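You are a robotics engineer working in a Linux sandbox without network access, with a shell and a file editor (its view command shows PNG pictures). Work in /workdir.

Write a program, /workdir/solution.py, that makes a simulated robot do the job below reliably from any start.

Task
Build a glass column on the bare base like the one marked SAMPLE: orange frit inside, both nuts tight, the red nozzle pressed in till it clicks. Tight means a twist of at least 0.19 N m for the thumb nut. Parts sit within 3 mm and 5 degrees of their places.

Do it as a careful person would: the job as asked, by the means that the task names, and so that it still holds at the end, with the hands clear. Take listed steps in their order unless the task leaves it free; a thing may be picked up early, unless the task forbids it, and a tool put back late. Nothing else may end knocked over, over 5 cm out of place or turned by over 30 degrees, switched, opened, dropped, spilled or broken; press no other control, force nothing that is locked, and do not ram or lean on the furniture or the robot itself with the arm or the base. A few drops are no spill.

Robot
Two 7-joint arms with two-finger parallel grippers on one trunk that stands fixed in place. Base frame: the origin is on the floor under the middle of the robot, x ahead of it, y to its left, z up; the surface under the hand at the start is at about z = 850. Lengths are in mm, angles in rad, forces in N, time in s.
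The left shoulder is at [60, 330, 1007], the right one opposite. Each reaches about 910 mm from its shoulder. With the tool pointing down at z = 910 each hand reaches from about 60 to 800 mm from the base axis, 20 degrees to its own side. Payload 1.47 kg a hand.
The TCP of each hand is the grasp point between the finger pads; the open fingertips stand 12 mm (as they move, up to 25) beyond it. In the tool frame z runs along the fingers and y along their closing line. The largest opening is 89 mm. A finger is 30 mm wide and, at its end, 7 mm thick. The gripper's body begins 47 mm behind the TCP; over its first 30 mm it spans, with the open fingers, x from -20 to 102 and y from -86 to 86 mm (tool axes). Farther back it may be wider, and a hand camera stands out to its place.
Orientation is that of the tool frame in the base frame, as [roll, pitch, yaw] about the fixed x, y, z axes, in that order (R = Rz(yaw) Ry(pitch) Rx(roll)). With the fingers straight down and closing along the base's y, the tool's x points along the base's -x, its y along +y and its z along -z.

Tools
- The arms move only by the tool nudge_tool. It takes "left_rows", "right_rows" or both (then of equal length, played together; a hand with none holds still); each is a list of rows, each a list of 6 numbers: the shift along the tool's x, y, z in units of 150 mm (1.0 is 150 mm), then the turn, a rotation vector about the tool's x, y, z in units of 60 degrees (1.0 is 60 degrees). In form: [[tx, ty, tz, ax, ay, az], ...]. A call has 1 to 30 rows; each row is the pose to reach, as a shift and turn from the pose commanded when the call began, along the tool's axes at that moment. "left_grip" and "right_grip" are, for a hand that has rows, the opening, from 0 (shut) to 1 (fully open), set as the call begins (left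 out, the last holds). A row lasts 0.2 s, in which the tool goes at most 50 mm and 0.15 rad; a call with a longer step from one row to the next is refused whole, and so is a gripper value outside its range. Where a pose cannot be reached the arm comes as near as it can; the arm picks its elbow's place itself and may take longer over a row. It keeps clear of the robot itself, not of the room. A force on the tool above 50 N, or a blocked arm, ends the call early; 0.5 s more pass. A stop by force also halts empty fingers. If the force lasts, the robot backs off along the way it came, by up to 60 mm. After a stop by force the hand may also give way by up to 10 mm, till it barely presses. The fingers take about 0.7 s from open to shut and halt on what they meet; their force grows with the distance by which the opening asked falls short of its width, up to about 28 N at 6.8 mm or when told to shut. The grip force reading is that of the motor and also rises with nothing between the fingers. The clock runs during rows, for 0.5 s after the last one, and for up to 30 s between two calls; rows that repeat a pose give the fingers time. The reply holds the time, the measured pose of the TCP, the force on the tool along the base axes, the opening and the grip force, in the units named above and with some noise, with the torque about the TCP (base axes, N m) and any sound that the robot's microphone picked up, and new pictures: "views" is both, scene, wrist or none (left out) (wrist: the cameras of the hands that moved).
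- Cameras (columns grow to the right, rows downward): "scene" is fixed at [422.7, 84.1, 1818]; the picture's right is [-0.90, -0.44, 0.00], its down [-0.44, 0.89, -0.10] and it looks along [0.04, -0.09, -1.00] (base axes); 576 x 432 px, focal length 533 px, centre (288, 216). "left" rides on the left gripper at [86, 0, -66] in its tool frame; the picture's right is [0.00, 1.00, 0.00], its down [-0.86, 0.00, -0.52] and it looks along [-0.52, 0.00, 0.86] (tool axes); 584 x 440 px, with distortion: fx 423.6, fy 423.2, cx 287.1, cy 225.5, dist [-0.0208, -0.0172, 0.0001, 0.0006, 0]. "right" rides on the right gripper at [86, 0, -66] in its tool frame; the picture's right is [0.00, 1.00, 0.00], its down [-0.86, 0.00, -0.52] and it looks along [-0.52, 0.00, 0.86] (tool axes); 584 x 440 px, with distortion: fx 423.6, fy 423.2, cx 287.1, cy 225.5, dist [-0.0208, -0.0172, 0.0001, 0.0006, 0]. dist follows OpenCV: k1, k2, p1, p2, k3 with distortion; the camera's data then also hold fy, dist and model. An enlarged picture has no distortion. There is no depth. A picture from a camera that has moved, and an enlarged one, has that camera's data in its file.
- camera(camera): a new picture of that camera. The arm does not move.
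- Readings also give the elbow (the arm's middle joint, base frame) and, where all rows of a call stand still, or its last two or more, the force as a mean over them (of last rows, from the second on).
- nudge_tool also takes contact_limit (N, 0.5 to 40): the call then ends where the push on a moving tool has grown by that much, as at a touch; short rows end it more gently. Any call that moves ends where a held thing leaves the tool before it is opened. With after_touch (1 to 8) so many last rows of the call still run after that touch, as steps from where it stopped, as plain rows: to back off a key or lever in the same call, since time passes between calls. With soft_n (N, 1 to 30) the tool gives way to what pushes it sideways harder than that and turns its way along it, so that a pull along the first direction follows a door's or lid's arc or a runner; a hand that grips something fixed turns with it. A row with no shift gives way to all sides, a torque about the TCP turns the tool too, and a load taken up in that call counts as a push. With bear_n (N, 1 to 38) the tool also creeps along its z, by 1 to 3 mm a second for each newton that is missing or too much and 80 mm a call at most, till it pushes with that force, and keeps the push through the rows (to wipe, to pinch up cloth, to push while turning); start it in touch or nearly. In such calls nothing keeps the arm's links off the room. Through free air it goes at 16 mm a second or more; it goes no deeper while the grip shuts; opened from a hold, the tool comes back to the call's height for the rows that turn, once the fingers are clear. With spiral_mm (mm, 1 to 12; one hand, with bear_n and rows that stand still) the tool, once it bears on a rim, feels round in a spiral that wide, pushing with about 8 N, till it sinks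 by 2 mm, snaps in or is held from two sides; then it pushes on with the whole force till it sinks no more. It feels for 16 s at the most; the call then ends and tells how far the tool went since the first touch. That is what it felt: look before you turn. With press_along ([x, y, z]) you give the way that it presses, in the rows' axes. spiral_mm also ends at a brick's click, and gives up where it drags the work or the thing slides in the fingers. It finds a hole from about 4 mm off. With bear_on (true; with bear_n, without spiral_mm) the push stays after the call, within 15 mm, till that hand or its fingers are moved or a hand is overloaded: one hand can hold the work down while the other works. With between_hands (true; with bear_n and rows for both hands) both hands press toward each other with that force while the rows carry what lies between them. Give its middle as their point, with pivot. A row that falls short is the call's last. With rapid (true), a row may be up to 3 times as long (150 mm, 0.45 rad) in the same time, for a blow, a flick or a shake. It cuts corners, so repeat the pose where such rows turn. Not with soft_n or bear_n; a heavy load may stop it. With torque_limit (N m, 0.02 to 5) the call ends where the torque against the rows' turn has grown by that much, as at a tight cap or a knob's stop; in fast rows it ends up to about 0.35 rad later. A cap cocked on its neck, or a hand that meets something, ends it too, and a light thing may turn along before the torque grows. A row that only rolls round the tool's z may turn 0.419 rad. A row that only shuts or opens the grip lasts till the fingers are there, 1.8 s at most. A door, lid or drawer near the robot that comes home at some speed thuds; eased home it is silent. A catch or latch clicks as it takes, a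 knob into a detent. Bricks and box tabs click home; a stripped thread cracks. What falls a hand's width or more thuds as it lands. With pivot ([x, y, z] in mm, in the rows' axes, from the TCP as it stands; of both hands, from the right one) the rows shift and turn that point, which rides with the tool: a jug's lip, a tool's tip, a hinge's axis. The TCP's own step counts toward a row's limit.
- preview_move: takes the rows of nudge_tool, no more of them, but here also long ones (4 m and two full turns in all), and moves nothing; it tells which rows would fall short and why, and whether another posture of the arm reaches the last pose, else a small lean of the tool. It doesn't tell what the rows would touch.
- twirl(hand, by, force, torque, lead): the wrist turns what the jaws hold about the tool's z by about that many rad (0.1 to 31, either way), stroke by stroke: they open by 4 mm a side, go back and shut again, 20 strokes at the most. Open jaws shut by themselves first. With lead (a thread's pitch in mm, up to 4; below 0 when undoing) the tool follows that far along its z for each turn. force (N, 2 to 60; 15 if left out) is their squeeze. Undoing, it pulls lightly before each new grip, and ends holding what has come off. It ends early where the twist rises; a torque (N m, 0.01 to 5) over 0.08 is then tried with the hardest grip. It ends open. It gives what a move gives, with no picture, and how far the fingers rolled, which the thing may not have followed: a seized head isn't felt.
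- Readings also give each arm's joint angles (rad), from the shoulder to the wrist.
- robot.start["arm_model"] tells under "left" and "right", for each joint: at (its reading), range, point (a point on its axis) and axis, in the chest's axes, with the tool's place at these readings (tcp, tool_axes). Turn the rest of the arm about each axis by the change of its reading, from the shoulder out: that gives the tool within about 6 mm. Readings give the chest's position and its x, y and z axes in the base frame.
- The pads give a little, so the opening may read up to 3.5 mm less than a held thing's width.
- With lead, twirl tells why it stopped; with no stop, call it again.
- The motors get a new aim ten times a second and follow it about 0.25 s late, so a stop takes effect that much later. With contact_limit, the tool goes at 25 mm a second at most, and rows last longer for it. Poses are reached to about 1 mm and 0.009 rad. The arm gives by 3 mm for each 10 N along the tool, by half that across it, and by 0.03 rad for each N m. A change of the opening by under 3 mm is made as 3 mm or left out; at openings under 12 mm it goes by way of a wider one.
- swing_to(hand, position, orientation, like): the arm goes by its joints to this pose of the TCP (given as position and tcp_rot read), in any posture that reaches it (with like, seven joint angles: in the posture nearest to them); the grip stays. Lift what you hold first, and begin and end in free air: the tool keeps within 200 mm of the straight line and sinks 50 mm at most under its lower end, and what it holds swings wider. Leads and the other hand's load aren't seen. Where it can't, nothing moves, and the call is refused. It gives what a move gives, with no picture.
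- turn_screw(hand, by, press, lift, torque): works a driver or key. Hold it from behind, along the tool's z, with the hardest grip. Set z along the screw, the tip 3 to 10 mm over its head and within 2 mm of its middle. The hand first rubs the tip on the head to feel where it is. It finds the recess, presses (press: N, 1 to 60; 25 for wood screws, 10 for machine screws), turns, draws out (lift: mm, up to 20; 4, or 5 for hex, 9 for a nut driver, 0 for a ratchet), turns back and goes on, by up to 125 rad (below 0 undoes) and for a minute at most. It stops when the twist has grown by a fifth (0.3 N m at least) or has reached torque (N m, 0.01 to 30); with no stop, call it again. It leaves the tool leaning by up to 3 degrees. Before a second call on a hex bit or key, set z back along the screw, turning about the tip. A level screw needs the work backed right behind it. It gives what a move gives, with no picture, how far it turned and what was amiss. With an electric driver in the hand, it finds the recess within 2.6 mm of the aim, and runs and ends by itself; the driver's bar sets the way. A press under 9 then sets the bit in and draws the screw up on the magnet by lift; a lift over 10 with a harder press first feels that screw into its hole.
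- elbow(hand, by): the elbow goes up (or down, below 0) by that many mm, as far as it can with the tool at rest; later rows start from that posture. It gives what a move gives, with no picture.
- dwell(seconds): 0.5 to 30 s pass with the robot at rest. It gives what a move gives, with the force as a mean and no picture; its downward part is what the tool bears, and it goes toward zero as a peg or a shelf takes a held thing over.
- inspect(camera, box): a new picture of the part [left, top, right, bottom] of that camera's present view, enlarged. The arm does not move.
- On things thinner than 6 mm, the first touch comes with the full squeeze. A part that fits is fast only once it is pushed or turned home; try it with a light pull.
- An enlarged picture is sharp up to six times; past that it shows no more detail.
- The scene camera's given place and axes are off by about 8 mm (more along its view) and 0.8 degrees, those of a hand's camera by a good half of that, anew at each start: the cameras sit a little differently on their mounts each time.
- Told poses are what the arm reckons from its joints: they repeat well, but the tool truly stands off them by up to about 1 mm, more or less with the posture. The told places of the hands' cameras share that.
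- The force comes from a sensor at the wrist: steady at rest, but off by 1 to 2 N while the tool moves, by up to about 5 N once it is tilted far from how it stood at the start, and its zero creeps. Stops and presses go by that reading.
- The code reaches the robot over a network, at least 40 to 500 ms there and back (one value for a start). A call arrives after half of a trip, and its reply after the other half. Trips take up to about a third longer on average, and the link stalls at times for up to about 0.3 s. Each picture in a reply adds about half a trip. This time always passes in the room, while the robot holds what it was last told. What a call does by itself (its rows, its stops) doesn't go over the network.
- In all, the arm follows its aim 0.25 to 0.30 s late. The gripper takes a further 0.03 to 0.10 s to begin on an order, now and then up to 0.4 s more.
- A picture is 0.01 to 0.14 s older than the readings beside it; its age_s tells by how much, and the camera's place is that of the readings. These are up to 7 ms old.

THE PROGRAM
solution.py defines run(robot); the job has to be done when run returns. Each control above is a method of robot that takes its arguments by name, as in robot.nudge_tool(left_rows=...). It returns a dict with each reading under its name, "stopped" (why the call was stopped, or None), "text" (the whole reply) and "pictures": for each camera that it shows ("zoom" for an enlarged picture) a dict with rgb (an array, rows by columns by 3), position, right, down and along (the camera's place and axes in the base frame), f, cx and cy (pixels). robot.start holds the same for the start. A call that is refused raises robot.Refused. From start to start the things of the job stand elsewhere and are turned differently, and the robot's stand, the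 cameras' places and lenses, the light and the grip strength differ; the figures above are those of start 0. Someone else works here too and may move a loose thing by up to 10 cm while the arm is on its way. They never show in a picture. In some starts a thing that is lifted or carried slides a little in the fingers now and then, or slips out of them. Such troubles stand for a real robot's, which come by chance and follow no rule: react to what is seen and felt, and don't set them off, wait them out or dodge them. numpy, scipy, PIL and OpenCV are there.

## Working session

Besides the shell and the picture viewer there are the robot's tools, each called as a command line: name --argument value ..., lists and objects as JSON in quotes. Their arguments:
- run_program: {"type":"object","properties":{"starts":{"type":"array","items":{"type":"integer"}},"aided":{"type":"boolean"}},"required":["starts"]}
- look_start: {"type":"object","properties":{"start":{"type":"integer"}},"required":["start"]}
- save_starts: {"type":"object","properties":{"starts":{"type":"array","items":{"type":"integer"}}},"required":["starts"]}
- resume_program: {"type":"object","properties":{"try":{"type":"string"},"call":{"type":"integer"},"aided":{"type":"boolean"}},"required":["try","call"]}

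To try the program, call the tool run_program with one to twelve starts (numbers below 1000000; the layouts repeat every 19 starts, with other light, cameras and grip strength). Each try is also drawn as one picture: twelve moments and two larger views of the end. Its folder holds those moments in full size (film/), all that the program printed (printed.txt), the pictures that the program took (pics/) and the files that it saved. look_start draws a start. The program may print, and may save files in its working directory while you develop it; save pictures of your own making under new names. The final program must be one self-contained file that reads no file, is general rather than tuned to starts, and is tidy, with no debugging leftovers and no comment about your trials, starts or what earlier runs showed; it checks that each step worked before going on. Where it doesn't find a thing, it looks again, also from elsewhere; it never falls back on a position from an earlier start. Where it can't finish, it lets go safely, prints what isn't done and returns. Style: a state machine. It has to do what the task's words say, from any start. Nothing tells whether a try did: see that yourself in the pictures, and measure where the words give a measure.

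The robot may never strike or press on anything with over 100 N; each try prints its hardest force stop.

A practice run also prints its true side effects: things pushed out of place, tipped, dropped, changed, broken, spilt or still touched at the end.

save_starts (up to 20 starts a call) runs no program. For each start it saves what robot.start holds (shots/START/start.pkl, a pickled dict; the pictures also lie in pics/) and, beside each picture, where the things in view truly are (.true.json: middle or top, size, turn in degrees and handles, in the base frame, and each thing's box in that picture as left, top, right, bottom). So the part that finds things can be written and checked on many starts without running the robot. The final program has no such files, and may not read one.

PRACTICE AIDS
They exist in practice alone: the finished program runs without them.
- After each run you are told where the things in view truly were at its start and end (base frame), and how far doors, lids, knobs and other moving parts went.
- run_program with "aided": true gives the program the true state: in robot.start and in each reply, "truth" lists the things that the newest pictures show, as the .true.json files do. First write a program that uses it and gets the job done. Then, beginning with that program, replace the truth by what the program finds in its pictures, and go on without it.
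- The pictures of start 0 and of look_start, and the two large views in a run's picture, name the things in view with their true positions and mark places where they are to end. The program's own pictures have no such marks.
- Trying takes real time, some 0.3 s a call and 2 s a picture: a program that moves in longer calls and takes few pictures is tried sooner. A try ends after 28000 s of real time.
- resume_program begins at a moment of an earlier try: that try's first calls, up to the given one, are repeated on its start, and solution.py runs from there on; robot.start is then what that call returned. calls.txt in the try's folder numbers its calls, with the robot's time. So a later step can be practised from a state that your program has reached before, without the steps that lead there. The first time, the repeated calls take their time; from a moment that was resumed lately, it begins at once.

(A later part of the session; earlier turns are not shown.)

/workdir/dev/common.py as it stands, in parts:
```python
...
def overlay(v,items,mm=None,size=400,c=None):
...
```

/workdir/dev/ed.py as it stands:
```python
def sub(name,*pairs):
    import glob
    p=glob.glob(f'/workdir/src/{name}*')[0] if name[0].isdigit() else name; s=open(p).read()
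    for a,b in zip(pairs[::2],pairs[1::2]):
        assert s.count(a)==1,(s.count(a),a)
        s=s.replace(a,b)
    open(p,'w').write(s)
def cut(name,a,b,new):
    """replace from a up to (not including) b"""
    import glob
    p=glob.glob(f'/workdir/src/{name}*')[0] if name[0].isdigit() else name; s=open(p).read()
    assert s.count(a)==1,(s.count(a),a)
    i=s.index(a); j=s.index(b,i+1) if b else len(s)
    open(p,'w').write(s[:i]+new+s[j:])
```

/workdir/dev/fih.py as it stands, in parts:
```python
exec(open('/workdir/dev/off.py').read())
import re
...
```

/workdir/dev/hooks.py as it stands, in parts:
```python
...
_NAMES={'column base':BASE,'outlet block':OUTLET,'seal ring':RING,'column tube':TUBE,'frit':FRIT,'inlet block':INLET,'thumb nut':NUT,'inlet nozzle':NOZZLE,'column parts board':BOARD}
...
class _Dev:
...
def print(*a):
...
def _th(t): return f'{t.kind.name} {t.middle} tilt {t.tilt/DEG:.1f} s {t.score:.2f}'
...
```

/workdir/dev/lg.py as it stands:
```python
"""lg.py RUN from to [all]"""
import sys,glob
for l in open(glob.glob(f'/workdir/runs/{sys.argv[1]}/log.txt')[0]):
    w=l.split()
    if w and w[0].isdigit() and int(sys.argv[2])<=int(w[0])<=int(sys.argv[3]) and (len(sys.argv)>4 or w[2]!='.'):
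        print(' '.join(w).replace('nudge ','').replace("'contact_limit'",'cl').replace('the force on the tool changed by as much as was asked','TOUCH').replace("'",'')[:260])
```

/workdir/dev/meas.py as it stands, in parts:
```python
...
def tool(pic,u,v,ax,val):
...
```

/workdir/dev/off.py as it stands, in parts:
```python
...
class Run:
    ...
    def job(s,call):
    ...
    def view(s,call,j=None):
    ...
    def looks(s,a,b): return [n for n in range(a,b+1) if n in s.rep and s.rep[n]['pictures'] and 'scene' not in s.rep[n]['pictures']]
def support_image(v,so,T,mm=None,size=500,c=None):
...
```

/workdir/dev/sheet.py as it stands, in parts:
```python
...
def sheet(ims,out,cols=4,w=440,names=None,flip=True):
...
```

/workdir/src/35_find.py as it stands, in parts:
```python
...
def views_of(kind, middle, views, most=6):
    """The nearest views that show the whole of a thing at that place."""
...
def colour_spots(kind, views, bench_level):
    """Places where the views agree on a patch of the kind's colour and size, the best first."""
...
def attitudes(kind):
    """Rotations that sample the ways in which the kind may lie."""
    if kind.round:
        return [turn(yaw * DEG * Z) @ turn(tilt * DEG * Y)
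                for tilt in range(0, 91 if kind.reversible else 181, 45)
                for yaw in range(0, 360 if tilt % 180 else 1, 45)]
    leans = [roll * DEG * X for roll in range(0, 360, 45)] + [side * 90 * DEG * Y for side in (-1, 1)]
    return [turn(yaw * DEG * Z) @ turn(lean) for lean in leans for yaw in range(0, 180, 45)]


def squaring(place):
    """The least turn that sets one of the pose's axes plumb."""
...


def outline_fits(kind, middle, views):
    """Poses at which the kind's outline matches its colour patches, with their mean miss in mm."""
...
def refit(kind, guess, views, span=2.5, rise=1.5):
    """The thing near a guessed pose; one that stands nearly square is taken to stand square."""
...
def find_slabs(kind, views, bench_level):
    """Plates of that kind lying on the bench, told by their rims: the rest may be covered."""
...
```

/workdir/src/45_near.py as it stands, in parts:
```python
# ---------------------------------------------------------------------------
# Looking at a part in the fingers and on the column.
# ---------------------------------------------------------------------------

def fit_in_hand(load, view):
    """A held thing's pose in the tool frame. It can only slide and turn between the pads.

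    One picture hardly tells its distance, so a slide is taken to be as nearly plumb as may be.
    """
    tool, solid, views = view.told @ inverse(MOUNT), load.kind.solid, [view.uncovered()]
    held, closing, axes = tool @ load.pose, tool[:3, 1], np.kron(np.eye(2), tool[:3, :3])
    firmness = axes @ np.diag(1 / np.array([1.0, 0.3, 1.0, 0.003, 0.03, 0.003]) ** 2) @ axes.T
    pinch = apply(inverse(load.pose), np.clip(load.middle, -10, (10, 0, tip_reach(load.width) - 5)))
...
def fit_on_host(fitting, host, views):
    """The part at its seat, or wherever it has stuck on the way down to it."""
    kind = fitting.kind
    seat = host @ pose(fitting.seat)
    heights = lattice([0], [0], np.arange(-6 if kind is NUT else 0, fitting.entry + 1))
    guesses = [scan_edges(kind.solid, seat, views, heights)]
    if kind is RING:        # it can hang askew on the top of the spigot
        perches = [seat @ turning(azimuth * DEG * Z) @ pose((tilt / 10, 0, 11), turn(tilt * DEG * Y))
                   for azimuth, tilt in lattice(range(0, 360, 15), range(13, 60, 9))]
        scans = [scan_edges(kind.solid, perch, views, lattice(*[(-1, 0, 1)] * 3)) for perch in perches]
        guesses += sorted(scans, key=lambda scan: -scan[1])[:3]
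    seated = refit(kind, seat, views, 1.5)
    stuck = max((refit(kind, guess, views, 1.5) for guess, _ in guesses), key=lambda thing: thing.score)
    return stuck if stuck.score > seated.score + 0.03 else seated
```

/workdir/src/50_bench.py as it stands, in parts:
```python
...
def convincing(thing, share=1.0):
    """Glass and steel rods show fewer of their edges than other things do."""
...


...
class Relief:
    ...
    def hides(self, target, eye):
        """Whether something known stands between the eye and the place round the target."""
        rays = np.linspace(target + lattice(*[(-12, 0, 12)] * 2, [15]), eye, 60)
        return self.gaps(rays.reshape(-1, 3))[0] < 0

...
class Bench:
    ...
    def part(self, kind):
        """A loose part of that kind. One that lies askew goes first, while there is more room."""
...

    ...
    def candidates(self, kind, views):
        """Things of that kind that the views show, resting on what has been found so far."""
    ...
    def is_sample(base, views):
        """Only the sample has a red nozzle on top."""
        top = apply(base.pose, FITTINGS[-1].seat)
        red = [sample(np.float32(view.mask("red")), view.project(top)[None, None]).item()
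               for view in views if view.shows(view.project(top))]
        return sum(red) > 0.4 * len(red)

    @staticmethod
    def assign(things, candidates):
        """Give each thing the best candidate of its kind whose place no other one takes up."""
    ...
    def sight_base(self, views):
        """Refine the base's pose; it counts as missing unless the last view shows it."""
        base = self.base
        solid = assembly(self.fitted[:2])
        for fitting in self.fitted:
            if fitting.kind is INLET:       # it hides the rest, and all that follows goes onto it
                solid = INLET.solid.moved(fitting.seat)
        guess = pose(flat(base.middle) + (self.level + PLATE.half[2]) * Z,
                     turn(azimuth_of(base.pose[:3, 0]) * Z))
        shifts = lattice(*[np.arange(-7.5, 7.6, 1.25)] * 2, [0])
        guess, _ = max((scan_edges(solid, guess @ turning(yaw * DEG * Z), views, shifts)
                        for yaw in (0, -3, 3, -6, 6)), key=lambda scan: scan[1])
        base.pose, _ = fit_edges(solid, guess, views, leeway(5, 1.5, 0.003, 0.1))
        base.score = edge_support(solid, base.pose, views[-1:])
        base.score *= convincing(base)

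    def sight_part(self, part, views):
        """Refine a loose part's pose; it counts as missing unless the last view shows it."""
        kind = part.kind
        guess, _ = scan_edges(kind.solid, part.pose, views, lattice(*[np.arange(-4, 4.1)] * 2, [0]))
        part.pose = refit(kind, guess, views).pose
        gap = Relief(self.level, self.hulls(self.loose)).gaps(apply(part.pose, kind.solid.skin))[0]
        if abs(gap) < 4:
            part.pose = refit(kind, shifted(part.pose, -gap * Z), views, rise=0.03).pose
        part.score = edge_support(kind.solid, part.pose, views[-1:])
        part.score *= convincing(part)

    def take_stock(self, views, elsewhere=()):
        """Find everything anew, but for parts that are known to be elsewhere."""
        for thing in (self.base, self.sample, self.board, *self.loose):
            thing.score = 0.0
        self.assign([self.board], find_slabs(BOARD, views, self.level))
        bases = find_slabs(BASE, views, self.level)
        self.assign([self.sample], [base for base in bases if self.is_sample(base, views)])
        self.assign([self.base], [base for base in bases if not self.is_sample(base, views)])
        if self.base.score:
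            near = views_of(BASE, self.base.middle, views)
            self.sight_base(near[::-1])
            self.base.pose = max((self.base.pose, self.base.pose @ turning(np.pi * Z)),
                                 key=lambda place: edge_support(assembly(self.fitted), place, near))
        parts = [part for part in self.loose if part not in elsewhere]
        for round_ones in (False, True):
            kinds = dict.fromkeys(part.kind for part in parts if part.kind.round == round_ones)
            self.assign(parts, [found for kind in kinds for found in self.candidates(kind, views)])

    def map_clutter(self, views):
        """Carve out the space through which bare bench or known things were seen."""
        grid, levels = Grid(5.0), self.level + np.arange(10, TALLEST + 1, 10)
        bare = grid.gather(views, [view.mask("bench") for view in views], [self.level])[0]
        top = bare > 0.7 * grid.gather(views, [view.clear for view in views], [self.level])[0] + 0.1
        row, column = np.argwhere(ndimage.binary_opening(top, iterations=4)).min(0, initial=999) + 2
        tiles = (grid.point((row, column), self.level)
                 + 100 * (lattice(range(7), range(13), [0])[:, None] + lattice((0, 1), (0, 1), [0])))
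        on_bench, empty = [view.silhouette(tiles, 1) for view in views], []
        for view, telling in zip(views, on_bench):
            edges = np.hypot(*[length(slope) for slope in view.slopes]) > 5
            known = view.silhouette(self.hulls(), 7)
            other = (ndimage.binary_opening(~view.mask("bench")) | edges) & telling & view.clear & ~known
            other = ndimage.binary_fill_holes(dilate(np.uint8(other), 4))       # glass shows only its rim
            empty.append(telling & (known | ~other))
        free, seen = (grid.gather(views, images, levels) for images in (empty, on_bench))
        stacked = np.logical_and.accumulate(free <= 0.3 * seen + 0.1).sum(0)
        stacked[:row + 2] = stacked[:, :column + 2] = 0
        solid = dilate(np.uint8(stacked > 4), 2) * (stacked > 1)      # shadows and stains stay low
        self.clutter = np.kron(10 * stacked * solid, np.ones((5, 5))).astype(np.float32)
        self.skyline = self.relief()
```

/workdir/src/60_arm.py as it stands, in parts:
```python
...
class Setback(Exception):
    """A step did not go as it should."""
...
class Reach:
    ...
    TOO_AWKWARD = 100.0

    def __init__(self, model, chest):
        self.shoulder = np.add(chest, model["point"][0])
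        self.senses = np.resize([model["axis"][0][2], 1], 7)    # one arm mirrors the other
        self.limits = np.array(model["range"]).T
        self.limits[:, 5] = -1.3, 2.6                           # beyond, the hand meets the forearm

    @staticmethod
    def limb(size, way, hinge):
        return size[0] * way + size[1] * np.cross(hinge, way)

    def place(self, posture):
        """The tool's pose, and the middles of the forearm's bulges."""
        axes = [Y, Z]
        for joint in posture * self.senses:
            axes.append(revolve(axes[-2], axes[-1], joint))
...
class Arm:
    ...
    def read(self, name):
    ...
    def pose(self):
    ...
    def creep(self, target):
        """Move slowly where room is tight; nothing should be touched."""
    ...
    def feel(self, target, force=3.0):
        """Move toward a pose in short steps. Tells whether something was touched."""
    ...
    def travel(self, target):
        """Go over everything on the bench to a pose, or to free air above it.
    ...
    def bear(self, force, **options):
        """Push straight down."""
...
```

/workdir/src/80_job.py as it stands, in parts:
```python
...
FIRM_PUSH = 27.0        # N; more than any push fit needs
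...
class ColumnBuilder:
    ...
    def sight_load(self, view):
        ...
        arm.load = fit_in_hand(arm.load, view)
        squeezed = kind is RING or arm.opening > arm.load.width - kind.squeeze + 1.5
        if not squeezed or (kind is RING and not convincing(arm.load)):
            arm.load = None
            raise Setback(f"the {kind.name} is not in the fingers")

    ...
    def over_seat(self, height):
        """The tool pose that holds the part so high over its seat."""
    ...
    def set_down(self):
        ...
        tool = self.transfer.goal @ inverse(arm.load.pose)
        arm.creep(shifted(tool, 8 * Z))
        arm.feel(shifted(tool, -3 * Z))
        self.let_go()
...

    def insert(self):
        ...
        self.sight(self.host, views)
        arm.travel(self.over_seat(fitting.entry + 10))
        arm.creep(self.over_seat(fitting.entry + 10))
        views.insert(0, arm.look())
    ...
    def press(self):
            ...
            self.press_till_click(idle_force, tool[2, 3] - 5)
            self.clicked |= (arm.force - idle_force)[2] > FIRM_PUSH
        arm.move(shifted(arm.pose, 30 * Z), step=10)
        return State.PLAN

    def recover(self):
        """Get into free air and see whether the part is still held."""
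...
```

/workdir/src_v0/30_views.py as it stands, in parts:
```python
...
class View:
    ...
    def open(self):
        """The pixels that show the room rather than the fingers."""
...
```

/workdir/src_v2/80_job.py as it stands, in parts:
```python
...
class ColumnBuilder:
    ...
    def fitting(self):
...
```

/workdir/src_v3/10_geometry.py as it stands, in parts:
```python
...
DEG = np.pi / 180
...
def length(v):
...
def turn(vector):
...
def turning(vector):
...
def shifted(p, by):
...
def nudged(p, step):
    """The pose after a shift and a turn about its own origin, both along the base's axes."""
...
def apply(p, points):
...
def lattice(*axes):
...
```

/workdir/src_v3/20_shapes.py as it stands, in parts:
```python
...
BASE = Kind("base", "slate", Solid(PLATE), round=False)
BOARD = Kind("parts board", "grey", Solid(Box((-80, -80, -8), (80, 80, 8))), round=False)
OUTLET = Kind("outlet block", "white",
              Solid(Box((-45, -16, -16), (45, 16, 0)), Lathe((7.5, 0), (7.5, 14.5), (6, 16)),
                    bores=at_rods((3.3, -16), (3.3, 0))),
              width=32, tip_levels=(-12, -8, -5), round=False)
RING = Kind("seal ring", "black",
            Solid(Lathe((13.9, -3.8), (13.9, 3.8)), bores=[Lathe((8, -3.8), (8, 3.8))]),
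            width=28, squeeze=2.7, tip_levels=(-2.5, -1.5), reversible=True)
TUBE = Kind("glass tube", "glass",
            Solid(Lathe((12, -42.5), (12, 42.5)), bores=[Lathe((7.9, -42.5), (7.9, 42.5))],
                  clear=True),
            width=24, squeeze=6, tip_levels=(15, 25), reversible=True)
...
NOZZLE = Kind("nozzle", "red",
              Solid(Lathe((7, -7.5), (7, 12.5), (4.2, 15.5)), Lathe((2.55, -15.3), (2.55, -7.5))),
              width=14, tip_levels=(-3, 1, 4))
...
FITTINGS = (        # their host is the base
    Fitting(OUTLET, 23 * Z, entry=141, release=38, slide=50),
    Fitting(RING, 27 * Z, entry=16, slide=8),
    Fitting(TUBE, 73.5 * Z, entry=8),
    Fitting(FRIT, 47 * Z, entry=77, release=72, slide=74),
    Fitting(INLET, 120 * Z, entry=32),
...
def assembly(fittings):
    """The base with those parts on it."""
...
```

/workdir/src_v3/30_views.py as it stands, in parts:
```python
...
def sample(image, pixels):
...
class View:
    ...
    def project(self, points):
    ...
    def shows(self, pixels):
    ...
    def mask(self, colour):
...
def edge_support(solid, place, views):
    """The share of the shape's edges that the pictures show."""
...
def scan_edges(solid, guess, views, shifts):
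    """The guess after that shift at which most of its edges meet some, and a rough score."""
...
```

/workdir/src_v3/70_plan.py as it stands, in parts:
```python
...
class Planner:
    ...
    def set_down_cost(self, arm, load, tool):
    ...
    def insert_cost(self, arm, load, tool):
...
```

```bash
cd /workdir; grep -h -B1 'CHECK: the outlet block is not' runs/030*/log.txt | grep part | sed 's/  */ /g'; python3 dev/lg.py 030_start7 243 243 | cut -c1-420 | sed -n 2p; python3 dev/lg.py 030_start6 107 113 a | cut -c1-150;  python3 dev/lg.py 030_start7 367 373 a | grep ' \. '| cut -c1-150; cat > /tmp/a.py <<'E'
exec(open('/workdir/dev/off.py').read())
ims=[]
for n,c in (('030_start1',407),('030_start3',634),('030_start6',345)):
    R=Run(n); j=R.job(c-1); V=[R.view(k,j) for k in R.looks(c-6,c)[-2:]]; o=j.host; j.bench.sight_part(o,V)
    for v in V: ims.append(support_image(v,OUTLET.solid,o.pose,size=400)); print(edge_support(OUTLET.solid,o.pose,[v]))
sheet(ims[::2]+ims[1::2],'/workdir/v/a.png',3,400)
E
python3 /tmp/a.py
```

```text
407 870 part outlet block [ 483.2 -359. 866. ] tilt 0.0 s 0.00 raw 0.29 err [ 4.2 -5. 0. ] ttilt 0
634 1345 part outlet block [ 398.6 -257.8 865.8] tilt 0.0 s 0.00 raw 0.34 err [ 1.6 -2.8 -0.2] ttilt 0
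345 811 part outlet block [ 683.5 -242.5 866.3] tilt 0.0 s 0.00 raw 0.34 err [1.5 0.5 0.3] ttilt 0
467 1098 part outlet block [ 682.9 -239.2 866.3] tilt 0.0 s 0.00 raw 0.29 err [1.9 0.8 0.3] ttilt 0
243 487 stock level 849.5 edge 405.0 | base [ 624.4 -104. 855.8] tilt 0.0 s 0.48 | base [ 648.3 -370.1 855.8] tilt 0.0 s 0.56 | parts board [600.6 115.7 857.3] tilt 0.0 s 0.63 | outlet block [ 447.9 -349.1 866.6] tilt 164.8 s 0.29 | seal ring [466.3 76.3 853.3
107 247 . r 8 {cl: 3.0} p [684.5, -248.2, 894.1] F [-0.3, 0.0, -0.3] Mz 0.02 w 42.0 0.1
108 249 . r 4 {right_grip: 0.28} p [684.7, -248.3, 895.1] F [-0.3, 0.0, 1.7] Mz 0.01 w 27.6 10.8
109 251 . r 4 {cl: 5} p [684.0, -248.1, 929.9] F [0.0, -0.4, -0.7] Mz 0.03 w 27.6 10.1
110 252 . r 1 {views: wrist} p [684.0, -248.2, 929.5] F [-0.1, -0.3, -0.5] Mz 0.03 w 27.6 11.0
110 252 hand seal ring [-12.2 0. 24.1] moved [-0.1 0. 0.2] pitch -0.8 s 0.67 err [ 0.9 0.4 -1.2] ttilt 0
110 252 PLAN 0
110 252 plan right seal ring relay [470. 0. 854.1] 1 pitch 21 [-12.2 0. 24.1]
110 252 SET_DOWN 0
111 256 . r 11 p [683.9, -247.1, 1055.4] F [-0.1, -0.4, -0.5] Mz 0.03 w 27.6 11.0
112 260 . r 17 p [476.2, -2.4, 1060.8] F [-0.2, -0.1, -0.4] Mz 0.02 w 25.2 0.0 row 17 (right hand): the held thing left the tool {heard: thud}
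112 260 !! SET_DOWN: the right hand was stopped in row 17 (right hand): the held thing left the tool; the commanded pose is now the measured one
112 260 RECOVER 0
113 261 . r 1 {views: wrist} p [476.1, -2.4, 1060.9] F [-0.5, 0.0, -0.5] Mz 0.0 w 25.2 0.0
113 261 hand seal ring [-12.2 -0. 24. ] moved [ 0. -0. -0.1] pitch -0.0 s 0.12 err [-26.2 15.5 180.4] ttilt 0
113 261 !! RECOVER: the seal ring is not in the fingers
113 261 RECOVER 0
113 261 PLAN 0
113 261 SEARCH 0
367 777 . r 4 {right_grip: 0.25} p [465.8, 77.7, 877.3] F [0.0, -0.2, -0.2] Mz 0.02 w 24.3 3.2
368 779 . r 4 {cl: 5} p [466.0, 77.5, 912.2] F [0.3, -0.2, -0.1] Mz 0.02 w 24.3 3.4
369 780 . r 1 {views: wrist} p [466.0, 77.5, 912.0] F [-0.1, -0.3, -0.1] Mz 0.01 w 24.3 4.3
370 784 . r 12 p [465.8, 77.5, 1052.6] F [0.0, -0.2, -0.2] Mz 0.02 w 24.3 3.3
371 787 . r 13 p [514.8, -123.9, 1052.6] F [0.0, -0.1, -0.2] Mz 0.02 w 23.9 3.9
372 789 . swing r 0 p [516.0, -125.0, 1051.2] F [0.2, -0.2, -0.2] Mz 0.02 w 23.9 3.4
373 792 . r 13 p [475.2, -283.2, 1052.8] F [0.0, -0.2, 0.0] Mz 0.01 w 22.8 0.0 row 12 (right hand): the held thing left the tool
0.25008305787694673
0.2881694106836093
0.33128065424131237
0.33705392398517675
0.6040635672824488
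0.3445908702204572
```

View /workdir/v/a.png

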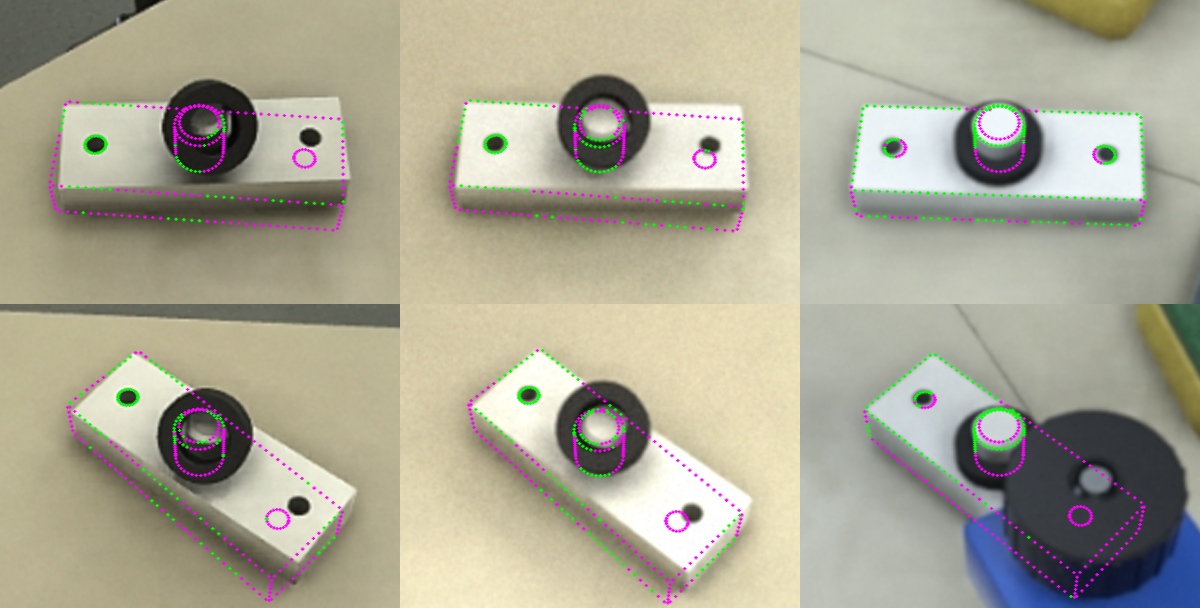

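```bash
cd /workdir; cat > /tmp/e.py <<'E'
import sys; sys.path.insert(0,'/workdir/dev')
from ed import *
sub('20','squeeze=2.7','squeeze=3.3')
sub('45','''def fit_in_hand(''','''def track(solid, guess, views, may_turn):
    """Roughly where a thing is now that may have been pushed a little over the bench."""
    shifts = lattice(*[np.arange(-7, 7.1)] * 2, [0])
    yaws = (0, -3, 3, -6, 6, -9, 9) if may_turn else (0,)
    scans = [scan_edges(solid, nudged(guess, np.r_[0, 0, 0, yaw * DEG * Z]), views, shifts)
             for yaw in yaws]
    return max(scans, key=lambda scan: scan[1])[0]


def fit_in_hand(''','# Looking at a part in the fingers and on the column.','# Looking from close by at things whose places are roughly known.')
sub('50','''        shifts = lattice(*[np.arange(-7.5, 7.6, 1.25)] * 2, [0])
        guess, _ = max((scan_edges(solid, guess @ turning(yaw * DEG * Z), views, shifts)
                        for yaw in (0, -3, 3, -6, 6)), key=lambda scan: scan[1])
''','''        guess = track(solid, guess, views, may_turn=True)
''','''        guess, _ = scan_edges(kind.solid, part.pose, views, lattice(*[np.arange(-4, 4.1)] * 2, [0]))
''','''        guess = track(kind.solid, part.pose, views, may_turn=not kind.round or part.tilt > 10 * DEG)
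''','lattice(*[(-12, 0, 12)] * 2, [15])','lattice(*[(-30, -15, 0, 15, 30)] * 2, [15])')
sub('80','''        squeezed = kind is RING or arm.opening > arm.load.width - kind.squeeze + 1.5
        if not squeezed or (kind is RING and not convincing(arm.load)):
''','''        if kind is RING:
            held = convincing(arm.load) or arm.read("grasp_force") > 0.8
        else:
            held = arm.opening > arm.load.width - kind.squeeze + 1.5
        if not held:
''','''        arm.travel(self.over_seat(fitting.entry + 10))
''','''        if self.planner.insert_cost(arm, arm.load, self.over_seat(0)) == np.inf:
            raise Setback(f"the {fitting.kind.name} has shifted too far in the fingers")
        arm.travel(self.over_seat(fitting.entry + 10))
''','''        arm.creep(shifted(tool, 8 * Z))
''','''        if self.planner.set_down_cost(arm, arm.load, tool) == np.inf:
            raise Setback(f"the {self.part.kind.name} has shifted too far in the fingers")
        arm.travel(tool)
        arm.creep(shifted(tool, 8 * Z))
''','''            self.clicked |= (arm.force - idle_force)[2] > FIRM_PUSH
''','''            self.clicked |= (arm.force - idle_force)[2] > FIRM_PUSH
        elif arm.pose[2, 3] > tool[2, 3] + 3:
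            arm.bear(8, spiral_mm=2)
            arm.feel(shifted(arm.pose, (tool[2, 3] - 2 - arm.pose[2, 3]) * Z), 6)
''')
E
python3 /tmp/e.py; cat > /tmp/a.py <<'E'
exec(open('/workdir/dev/off.py').read())
R=Run('030_start7'); j=R.job(196); b=j.bench
V=[R.view(c,j) for c in R.looks(196,243)][-16:]
for t in b.loose: t.score=0
print(np.array(colour_spots(OUTLET,V,b.level))[:6])
for t in b.candidates(OUTLET,V): print(_th(t))
T=pose([446.3,-355.5,865.6],turn(77*DEG*Z)); W=views_of(OUTLET,T[:3,3],V); t=refit(OUTLET,T,W); print(_th(t))
for p,m in outline_fits(OUTLET,T[:3,3],W): print(p[:3,3],p[:3,2],p[:3,0],m)
ims=[support_image(v,OUTLET.solid,t.pose,size=240) for v in W]
for v in W:
    v=copy.copy(v); v.rgb=np.uint8(np.where(v.mask('white')[...,None],[255,0,0],v.rgb)); ims.append(overlay(v,[],mm=63,size=240,c=T[:3,3]))
sheet(ims,'/workdir/v/a.png',len(W),240)
E
python3 /tmp/a.py
```

```text
[[ 758.8  473.8  871.7]
 [ 443.8 -366.2  866.3]
 [ 998.8 -273.8  890.6]
 [ 903.8 -423.8  867.2]
 [ 643.8 -406.2  880.5]]
outlet block [776.3 465.2 865.4] tilt 0.0 s 0.12
outlet block [ 447.9 -349.1  866.6] tilt 164.8 s 0.29
outlet block [ 998.8 -273.8  890.6] tilt 0.0 s 0.00
outlet block [ 903.8 -423.8  867.2] tilt 0.0 s 0.00
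outlet block [ 446.6 -354.5  865.1] tilt 0.0 s 0.57
[ 447.6 -354.9  855.1] [ 0.1  0.2 -1. ] [0.2 0.9 0.3] 0.8491676005496691
[ 445.6 -358.6  870.5] [-0.1 -0.2  1. ] [0.2 0.9 0.3] 0.8556437069028136
[ 451.4 -360.9  864.5] [ 0.7 -0.3  0.7] [0.2 1.  0.2] 1.6137614238938915
[ 441.3 -356.3  853.5] [-0.6  0.2 -0.8] [0.2 1.  0.2] 1.628680590746336
[ 445.5 -362.3  854.8] [-0. -0.  1.] [0.2 1.  0. ] 2.0498767832036875
[ 452.6 -328.9  910.1] [-0.3 -1.  -0. ] [ 0. -0.  1.] 2.071545805170991
[ 440.9 -357.3  858.5] [ 0.  0. -1.] [0.4 0.9 0. ] 2.131663426656933
[ 450.7 -353.4  864.9] [ 0.9 -0.1 -0.4] [0.3 0.8 0.4] 2.1844062616812985
[ 441.6 -354.5  868.5] [-0.9  0.2  0.3] [0.3 0.9 0.3] 2.2664291237032548
[ 445.5 -361.5  843.7] [ 0.  0. -1.] [0.2 1.  0. ] 2.3231332254599497
[ 449.5 -361.7  850. ] [ 1.  -0.1  0. ] [0.1 1.  0. ] 2.4886752894184454
[ 439.4 -358.1  869.3] [-0. -0.  1.] [0.4 0.9 0. ] 2.503665933781048
[ 447.7 -358.5  871.4] [ 0.9 -0.5 -0. ] [0.5 0.9 0. ] 2.5599684791596538
[ 439.5 -357.2  862.2] [-0.9  0.3  0. ] [0.3 0.9 0. ] 2.578988974538539
[ 449.8 -355.6  861.5] [-0.8 -0.1 -0.6] [-0.3  0.9  0.3] 2.6178364935898277
[ 455.5 -356.9  871. ] [ 0.2 -0.2  1. ] [-0.4  0.9  0.3] 2.8251138743043156
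[ 448.7 -354.7  855.2] [-0.3  0.2 -0.9] [-0.5  0.8  0.3] 2.8594866828018395
[ 451.  -334.7  884.1] [ 0.9 -0.5  0. ] [-0. -0.  1.] 2.9589413260030972
[ 448.8 -334.2  891.4] [-1.   0.1 -0. ] [-0. -0.  1.] 2.959880169763261
[ 447.7 -360.6  856.5] [ 0. -0.  1.] [-0.5  0.8  0. ] 3.0084406686827334
[ 448.9 -359.4  846.4] [-0.  0. -1.] [-0.5  0.8  0. ] 3.062767757442407
[ 449.6 -360.7  857.3] [-0.9 -0.5 -0. ] [-0.5  0.9  0. ] 3.0738744727758887
[ 447.5 -362.3  854.5] [0.5 0.9 0. ] [ 0.  0. -1.] 3.096824654816935
[ 441.5 -371.3  833.4] [0.1 1.  0. ] [ 0.  0. -1.] 3.1302730361425346
[ 449.7 -348.6  868.9] [ 0.4  0.1 -0.9] [0.8 0.5 0.4] 3.150618308205947
[ 439.9 -338.3  897.3] [-0.2 -0.3  0.9] [0.9 0.4 0.3] 3.1754658414230787
[ 456.4 -353.9  866.6] [0.8 0.3 0.5] [-0.5  0.8  0.2] 3.1884469708130463
[ 455.9 -351.1  862.4] [0.8 0.7 0. ] [-0.7  0.8  0. ] 3.2881511766025984
```

View /workdir/v/a.png

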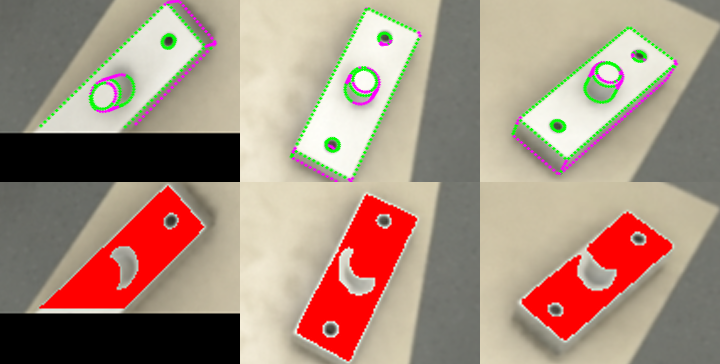

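```bash
cd /workdir; cat > /tmp/e.py <<'E'
import sys; sys.path.insert(0,'/workdir/dev')
from ed import *
sub('35','''    if kind.round:
        fits.append((pose(middle), 0.0 if kind is TUBE else 1.0))
''','''    if kind.round:
        fits.append((pose(middle), 0.0 if kind is TUBE else 1.0))
    else:                       # shaded sides make a block look tilted
        fits += [(nudged(place, np.r_[0, 0, 0, squaring(place)]), miss) for place, miss in fits[:3]]
''')
sub('50','''    @staticmethod
    def is_sample(base, views):
        """Only the sample has a red nozzle on top."""
''','''    def is_sample(self, base, views):
        """The sample has a red nozzle on top, and it is not the column that is being built."""
''','''        return sum(red) > 0.4 * len(red)
''','''        return sum(red) > 0.4 * len(red) and length(base.middle - self.base.middle) > 40
''')
cut('50','    def take_stock','    def map_clutter','''    def take_stock(self, views, elsewhere=()):
        """Find everything anew, but for parts that are known to be elsewhere."""
        parts = [part for part in self.loose if part not in elsewhere]
        things = (self.board, self.base, self.sample, *parts)
        board, base, sample, *unmoved = [
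            refit(thing.kind, thing.pose, views_of(thing.kind, thing.middle, views)) for thing in things]
        for thing in things:
            thing.score = 0.0
        self.assign([self.board], [board, *find_slabs(BOARD, views, self.level)])
        bases = [base, sample, *find_slabs(BASE, views, self.level)]
        self.assign([self.sample], [base for base in bases if self.is_sample(base, views)])
        self.assign([self.base], [base for base in bases if not self.is_sample(base, views)])
        if self.base.score:
            near = views_of(BASE, self.base.middle, views)
            self.sight_base(near[::-1])
            self.base.pose = max((self.base.pose, self.base.pose @ turning(np.pi * Z)),
                                 key=lambda place: edge_support(assembly(self.fitted), place, near))
        for round_ones in (False, True):
            group = [part for part in parts if part.kind.round == round_ones]
            self.assign(group, unmoved + [found for kind in dict.fromkeys(part.kind for part in group)
                                          for found in self.candidates(kind, views)])

''')
sub('50','board, base, sample, *unmoved','board, base, model, *unmoved','[base, sample, *find','[base, model, *find')
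E
python3 /tmp/e.py; cat > /workdir/dev/stock.py <<'E'
"""stock.py RUNGLOB : redo every survey/search offline and compare with truth"""
exec(open('/workdir/dev/off.py').read())
for d in sorted(sum((glob.glob('/workdir/runs/'+g) for g in sys.argv[1].split(',')),[])):
    if not glob.glob(d+'/log.txt'): continue
    R=Run(d.split('/')[-1])
    for l in open(d+'/log.txt'):
        w=l.split()
        if len(w)>2 and w[2]=='stock':
            c=int(w[0]); L=R.looks(0,c)[-16:]
            try: j=R.job(c)
            except Exception as e: print(d,e); break
            b=j.bench
            if 'fresh' in sys.argv:
                for t in b.loose: t.pose=np.eye(4)
            elif c>70: j=R.job(L[0]); b=j.bench
            else: continue
            V=[R.view(k,j) for k in L]; tr={}
            for k in L:
                for t in R.rep[k].get('truth') or []:
                    if t['name'] in _NAMES: tr[t['name'],tuple(t['centre'])]=t
            _Dev.truth=list(tr.values()); els=[j.part] if j.holding or j.placed else []
            t0=time.time(); b.take_stock(V,els); out=[]
            for t in [b.base]+[p for p in b.loose if p not in els]:
                C=[x for x in _Dev.truth if _NAMES[x['name']] is t.kind]
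                if not C: out.append(f'{t.kind.name} gone s{t.score:.2f}'); continue
                x=min(C,key=lambda x:length(np.array(x['centre'])-t.middle)); e=(t.middle-x['centre'])*(1,1,t.kind is not BASE); tt=x.get('tilt',0); tt=min(tt,180-tt) if t.kind.reversible else tt
                if not t.score or length(e)>4.5 or abs(t.tilt/DEG-tt)>8: out.append(f'{t.kind.name} s{t.score:.2f} e{e} tilt {t.tilt/DEG:.0f}/{tt} at {x["centre"]}')
            print(d.split('/')[-1],c,f'{time.time()-t0:.0f}s',' | '.join(out))
E
python3 dev/stock.py '030_start7,030_start6' & python3 dev/stock.py '025_start3,025_start9,025_start14,025_start17' fresh; wait
```

```text
030_start6 156 19s 
030_start6 395 19s 
030_start6 518 17s 
030_start7 243 17s seal ring s0.00 e[  45.3  143.3 -273.7] tilt 0/1 at [421.0, -67.0, 1127.0]
030_start7 297 18s 
030_start7 417 17s seal ring s0.00 e[ -28.2 -425.7  840.3] tilt 0/90 at [494.0, 502.0, 13.0]
030_start7 460 17s base s0.36 e[  24.3 -264.5   -0. ] tilt 0/0 at [625.0, -105.0, 927.0] | seal ring s0.00 e[ -28.2 -425.7  840.3] tilt 0/90 at [494.0, 502.0, 13.0]
030_start7 506 17s seal ring s0.25 e[ 157.2 -438.6  855.1] tilt 0/90 at [494.0, 502.0, 13.0]
030_start7 558 18s seal ring s0.28 e[ 476.3 -756.8  850.4] tilt 90/90 at [494.0, 502.0, 13.0]
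030_start7 606 17s seal ring s0.39 e[ 474.7 -757.8  850.3] tilt 90/90 at [494.0, 502.0, 13.0]
030_start7 663 18s seal ring s0.37 e[ 111.4 -861.7  852.5] tilt 71/90 at [494.0, 502.0, 13.0]
Still running in the background as job /tmp/bash_jobs.1000/3737d3eee8b0 (pid 6182).
```

```bash
cd /workdir; cat /tmp/bash_jobs.1000/3737d3eee8b0/stdout | tail -n +12; grep stock runs/030_start7/log.txt | cut -c1-150; cat > /tmp/a.py <<'E'
exec(open('/workdir/dev/off.py').read())
R=Run('030_start7'); j=R.job(418); b=j.bench
V=[R.view(c,j) for c in R.looks(418,460)][-16:]
top=apply(b.sample.pose,FITTINGS[-1].seat); W=[v for v in V if v.shows(v.project(top))]
print([sample(np.float32(v.mask("red")), v.project(top)[None, None]).item() for v in W])
sheet([overlay(v,[(NOZZLE.solid,pose(top))],mm=63,size=240,c=top) for v in W] or [V[0].rgb],'/workdir/v/a.png',5,240)
E
python3 /tmp/a.py
```

```text
025_start14 39 19s 
025_start14 182 17s outlet block s0.00 e[-490.   62. -866.] tilt 0/0 at [490.0, -62.0, 866.0] | seal ring s0.23 e[ 223.7 -580.4  864.5] tilt 0/0 at [465.0, 589.0, 4.0] | glass tube s0.21 e[-5954.  22710.9 60884.9] tilt 0/82 at [6787.0, -22260.0, -59994.0] | thumb nut s0.00 e[-149. -120.  -54.] tilt 0/0 at [149.0, 120.0, 54.0]
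025_start14 217 17s seal ring s0.24 e[ 183.5 -959.9  857.5] tilt 50/0 at [465.0, 589.0, 4.0] | glass tube s0.23 e[-5959.7 22720.  60884.9] tilt 0/82 at [6787.0, -22260.0, -59994.0] | frit s0.45 e[-0.1 -1.6  0.3] tilt 16/90 at [662.0, -39.0, 857.0] | thumb nut s0.00 e[-149. -120.  -54.] tilt 0/0 at [149.0, 120.0, 54.0]
025_start14 280 14s seal ring s0.00 e[-465. -589.   -4.] tilt 0/0 at [465.0, 589.0, 4.0] | glass tube s0.25 e[-5962.1 22716.6 60885.2] tilt 0/82 at [6787.0, -22260.0, -59994.0] | frit s0.44 e[-0.2 -1.6  0.8] tilt 14/90 at [662.0, -39.0, 857.0] | thumb nut s0.00 e[-149. -120.  -54.] tilt 0/0 at [149.0, 120.0, 54.0]
025_start14 316 14s seal ring s0.24 e[ 324.3 -196.9  858. ] tilt 46/0 at [465.0, 589.0, 4.0] | glass tube s0.17 e[-6246.3 22042.5 60885.1] tilt 0/82 at [6787.0, -22260.0, -59994.0] | thumb nut s0.00 e[-149. -121.  -54.] tilt 0/0 at [149.0, 121.0, 54.0]
025_start14 355 13s seal ring s0.56 e[ 518.8 -703.5  858.1] tilt 56/0 at [465.0, 589.0, 4.0] | glass tube s0.17 e[-5953.7 22710.9 60885.3] tilt 0/82 at [6787.0, -22260.0, -59994.0] | thumb nut s0.52 e[ 522.9 -109.7    1.5] tilt 124/90 at [465.0, -17.0, 862.0]
025_start14 391 14s seal ring s0.00 e[-465. -589.   -4.] tilt 0/0 at [465.0, 589.0, 4.0] | glass tube s0.17 e[-6231.1 22040.3 60885.3] tilt 0/82 at [6787.0, -22260.0, -59994.0] | thumb nut s0.00 e[-149. -120.  -54.] tilt 0/0 at [149.0, 120.0, 54.0] | nozzle s0.43 e[-0.  -1.2 -1.1] tilt 80/90 at [759.0, -379.0, 857.0]
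025_start14 426 15s seal ring s0.36 e[ 509.8 -701.5  858.2] tilt 56/0 at [465.0, 589.0, 4.0] | glass tube s0.17 e[-6233.9 22055.6 60884.9] tilt 0/82 at [6787.0, -22260.0, -59994.0] | thumb nut s0.00 e[-149. -120.  -54.] tilt 0/0 at [149.0, 120.0, 54.0]
025_start14 461 14s seal ring s0.00 e[-465. -589.   -4.] tilt 0/0 at [465.0, 589.0, 4.0] | glass tube s0.24 e[-5962.9 22714.6 60885.2] tilt 0/82 at [6787.0, -22260.0, -59994.0] | thumb nut s0.00 e[-149. -120.  -54.] tilt 0/0 at [149.0, 120.0, 54.0]
025_start14 497 15s seal ring s0.40 e[ 336.2 -193.9  858.8] tilt 64/0 at [465.0, 589.0, 4.0] | glass tube s0.16 e[-6234.6 22051.1 60885.5] tilt 0/82 at [6787.0, -22260.0, -59994.0] | thumb nut s0.00 e[-149. -120.  -54.] tilt 0/0 at [149.0, 120.0, 54.0]
025_start14 537 16s seal ring s0.51 e[ 518.8 -714.1  858.2] tilt 57/0 at [465.0, 589.0, 4.0] | glass tube s0.22 e[-5923.9 22740.2 60885.1] tilt 0/82 at [6787.0, -22260.0, -59994.0] | thumb nut s0.00 e[-149. -120.  -54.] tilt 0/0 at [149.0, 120.0, 54.0]
025_start14 572 15s seal ring s0.00 e[-465. -589.   -4.] tilt 0/0 at [465.0, 589.0, 4.0] | glass tube s0.17 e[-6297.1 22079.8 60887.9] tilt 0/82 at [6787.0, -22260.0, -59994.0] | thumb nut s0.00 e[-149. -120.  -54.] tilt 0/0 at [149.0, 120.0, 54.0] | nozzle s0.44 e[-0.6 -0.6 -0.6] tilt 81/90 at [759.0, -379.0, 857.0]
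025_start14 608 16s seal ring s0.51 e[-58.9  22.9 858.6] tilt 83/0 at [465.0, 589.0, 4.0] | glass tube s0.16 e[-5933.5 21842.5 60885.1] tilt 0/82 at [6787.0, -22260.0, -59994.0] | thumb nut s0.00 e[-149. -120.  -54.] tilt 0/0 at [149.0, 120.0, 54.0]
025_start17 39 20s 
025_start17 187 19s seal ring s0.00 e[-476.  324.  -13.] tilt 0/90 at [476.0, -324.0, 13.0] | inlet block s0.00 e[-193.   38.  -59.] tilt 0/39 at [193.0, -38.0, 59.0] | thumb nut s0.43 e[-0.7 -0.4 -4. ] tilt 0/180 at [538.0, -65.0, 872.0]
025_start17 222 20s seal ring s0.40 e[300.4 765.  849.6] tilt 49/90 at [476.0, -324.0, 13.0] | inlet block s0.00 e[-193.   38.  -59.] tilt 0/39 at [193.0, -38.0, 59.0] | thumb nut s0.47 e[-0.7 -0.2 -4.5] tilt 0/180 at [538.0, -65.0, 872.0]
025_start17 258 19s seal ring s0.41 e[296.8 767.7 850.5] tilt 57/90 at [476.0, -324.0, 13.0] | inlet block s0.00 e[-193.   38.  -59.] tilt 0/39 at [193.0, -38.0, 59.0] | thumb nut s0.45 e[-1.1  0.5 -5.6] tilt 0/180 at [538.0, -65.0, 872.0]
025_start17 292 20s seal ring s0.29 e[506.7 251.1 850.6] tilt 55/90 at [476.0, -324.0, 13.0] | glass tube s0.16 e[310.9 194.8  29.9] tilt 0/90 at [473.0, -217.0, 862.0] | inlet block s0.00 e[-193.   38.  -59.] tilt 0/39 at [193.0, -38.0, 59.0] | thumb nut s0.49 e[-0.5 -0.4 -4.5] tilt 0/180 at [538.0, -65.0, 872.0]
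025_start17 328 19s seal ring s0.00 e[-476.  324.  -13.] tilt 0/90 at [476.0, -324.0, 13.0] | inlet block s0.00 e[-193.   38.  -59.] tilt 0/39 at [193.0, -38.0, 59.0] | thumb nut s0.48 e[-0.9 -0.2 -4.9] tilt 0/180 at [538.0, -65.0, 872.0]
025_start17 363 22s seal ring s0.46 e[497.8 260.7 850.4] tilt 57/90 at [476.0, -324.0, 13.0] | inlet block s0.00 e[-193.   38.  -59.] tilt 0/39 at [193.0, -38.0, 59.0] | thumb nut s0.49 e[-0.8 -0.1 -4.7] tilt 0/180 at [538.0, -65.0, 872.0]
025_start17 397 18s seal ring s0.00 e[-476.  324.  -13.] tilt 0/90 at [476.0, -324.0, 13.0] | inlet block s0.00 e[-193.   38.  -59.] tilt 0/39 at [193.0, -38.0, 59.0] | thumb nut s0.51 e[-0.5 -0.6 -3.8] tilt 0/180 at [538.0, -65.0, 872.0]
025_start17 433 17s seal ring s0.52 e[306.6 768.  850.7] tilt 57/90 at [476.0, -324.0, 13.0] | inlet block s0.00 e[-193.   38.  -59.] tilt 0/39 at [193.0, -38.0, 59.0] | thumb nut s0.51 e[-0.7  0.5 -5.5] tilt 0/180 at [538.0, -65.0, 872.0]
025_start17 468 19s seal ring s0.36 e[485.3  65.8 847. ] tilt 33/90 at [476.0, -324.0, 13.0] | inlet block s0.00 e[-193.   38.  -59.] tilt 0/39 at [193.0, -38.0, 59.0] | thumb nut s0.49 e[-0.5 -0.5 -4.3] tilt 0/180 at [538.0, -65.0, 872.0]
025_start17 503 18s seal ring s0.41 e[314.3 766.9 849.6] tilt 46/90 at [476.0, -324.0, 13.0] | inlet block s0.00 e[-193.   38.  -59.] tilt 0/39 at [193.0, -38.0, 59.0] | thumb nut s0.42 e[-1.  -0.2 -3.9] tilt 0/180 at [538.0, -65.0, 872.0]
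025_start17 539 18s seal ring s0.38 e[298.9 768.2 849.9] tilt 57/90 at [476.0, -324.0, 13.0] | inlet block s0.00 e[-193.   38.  -59.] tilt 0/39 at [193.0, -38.0, 59.0]
025_start17 573 19s seal ring s0.32 e[312.7 766.8 850.4] tilt 48/90 at [476.0, -324.0, 13.0] | inlet block s0.00 e[-193.   38.  -59.] tilt 0/39 at [193.0, -38.0, 59.0] | thumb nut s0.51 e[-0.4 -0.6 -4.3] tilt 0/180 at [538.0, -65.0, 872.0]
025_start3 38 20s 
025_start3 182 18s glass tube s0.00 e[-6569. 22208. 59967.] tilt 0/39 at [6569.0, -22208.0, -59967.0] | thumb nut s0.00 e[ -56. -256. -752.] tilt 0/90 at [56.0, 256.0, 752.0] | thumb nut s0.00 e[ -56. -256. -752.] tilt 0/90 at [56.0, 256.0, 752.0]
025_start3 267 20s outlet block s0.42 e[ -1.3  -2.3 -15.7] tilt 180/4 at [495.0, -111.0, 892.0] | glass tube s0.14 e[-6073.9 22091.4 60858.8] tilt 0/39 at [6569.0, -22208.0, -59967.0] | thumb nut s0.00 e[ -56. -256. -752.] tilt 0/90 at [56.0, 256.0, 752.0] | thumb nut s0.00 e[ -56. -256. -752.] tilt 0/90 at [56.0, 256.0, 752.0] | nozzle s0.00 e[-479.  136. -871.] tilt 0/90 at [479.0, -136.0, 871.0]
025_start3 301 17s outlet block s0.27 e[ -1.2  -1.8 -18.8] tilt 180/4 at [495.0, -111.0, 892.0] | glass tube s0.17 e[-6038.5 21800.3 60856.9] tilt 0/39 at [6569.0, -22208.0, -59967.0] | thumb nut s0.00 e[ -56. -256. -752.] tilt 0/90 at [56.0, 256.0, 752.0] | thumb nut s0.00 e[ -56. -256. -752.] tilt 0/90 at [56.0, 256.0, 752.0] | nozzle s0.00 e[-479.  136. -871.] tilt 0/90 at [479.0, -136.0, 871.0]
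025_start3 335 20s outlet block s0.29 e[ -1.5  -2.9 -15.6] tilt 180/4 at [495.0, -111.0, 892.0] | glass tube s0.14 e[-5906.8 22286.2 60858.7] tilt 0/39 at [6569.0, -22208.0, -59967.0] | thumb nut s0.00 e[ -55. -256. -752.] tilt 0/90 at [55.0, 256.0, 752.0] | thumb nut s0.00 e[ -55. -256. -752.] tilt 0/90 at [55.0, 256.0, 752.0] | nozzle s0.00 e[-479.  136. -871.] tilt 0/90 at [479.0, -136.0, 871.0]
025_start3 369 19s outlet block s0.44 e[ -1.1  -3.2 -15.9] tilt 176/4 at [495.0, -111.0, 892.0] | glass tube s0.00 e[-6569. 22208. 59967.] tilt 0/39 at [6569.0, -22208.0, -59967.0] | thumb nut s0.00 e[ -55. -256. -752.] tilt 0/90 at [55.0, 256.0, 752.0] | thumb nut s0.00 e[ -55. -256. -752.] tilt 0/90 at [55.0, 256.0, 752.0] | nozzle s0.00 e[-479.  136. -871.] tilt 0/90 at [479.0, -136.0, 871.0]
025_start3 403 17s outlet block s0.00 e[-495.  111. -892.] tilt 0/4 at [495.0, -111.0, 892.0] | glass tube s0.15 e[-6077.8 22088.6 60858.6] tilt 0/39 at [6569.0, -22208.0, -59967.0] | thumb nut s0.00 e[ -55. -256. -752.] tilt 0/90 at [55.0, 256.0, 752.0] | thumb nut s0.00 e[ -55. -256. -752.] tilt 0/90 at [55.0, 256.0, 752.0] | nozzle s0.00 e[-479.  136. -871.] tilt 0/90 at [479.0, -136.0, 871.0] 54    94  stock level 849.5 edge 405.0 | base [ 624.4 -103.8  855.9] tilt 0.0 s 0.47 | base [ 649.9 -370.3  855. ] tilt 0.0 s 0.51 | parts board [600
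243   487  stock level 849.5 edge 405.0 | base [ 624.4 -104.   855.8] tilt 0.0 s 0.48 | base [ 648.3 -370.1  855.8] tilt 0.0 s 0.56 | parts board [600
297   611  stock level 849.5 edge 405.0 | base [ 624.3 -104.1  857. ] tilt 0.0 s 0.65 | base [ 649.7 -370.5  855.1] tilt 0.0 s 0.50 | parts board [600
417   868  stock level 849.5 edge 405.0 | base [ 624.4 -104.2  856.2] tilt 0.0 s 0.44 | base [ 649.5 -369.8  856.3] tilt 0.0 s 0.54 | parts board [600
460   956  stock level 849.5 edge 405.0 | base [ 624.2 -103.9  857.3] tilt 0.0 s 0.63 | base [ 649.5 -369.8  856.3] tilt 0.0 s 0.00 | parts board [600
506  1048  stock level 849.5 edge 405.0 | base [ 624.5 -104.   856.3] tilt 0.0 s 0.46 | base [ 649.7 -370.4  855.3] tilt 0.0 s 0.53 | parts board [600
558  1158  stock level 849.5 edge 405.0 | base [ 624.5 -104.1  856.6] tilt 0.0 s 0.45 | base [ 649.2 -369.2  857.1] tilt 0.0 s 0.51 | parts board [600
606  1258  stock level 849.5 edge 405.0 | base [ 623.7 -104.1  856.2] tilt 0.0 s 0.60 | base [ 649.5 -370.1  855.3] tilt 0.0 s 0.54 | parts board [600
663  1377  stock level 849.5 edge 405.0 | base [ 624.7 -104.2  856.1] tilt 0.1 s 0.43 | base [ 649.7 -369.3  855. ] tilt 0.0 s 0.55 | parts board [600
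[1.0, 1.0]
```

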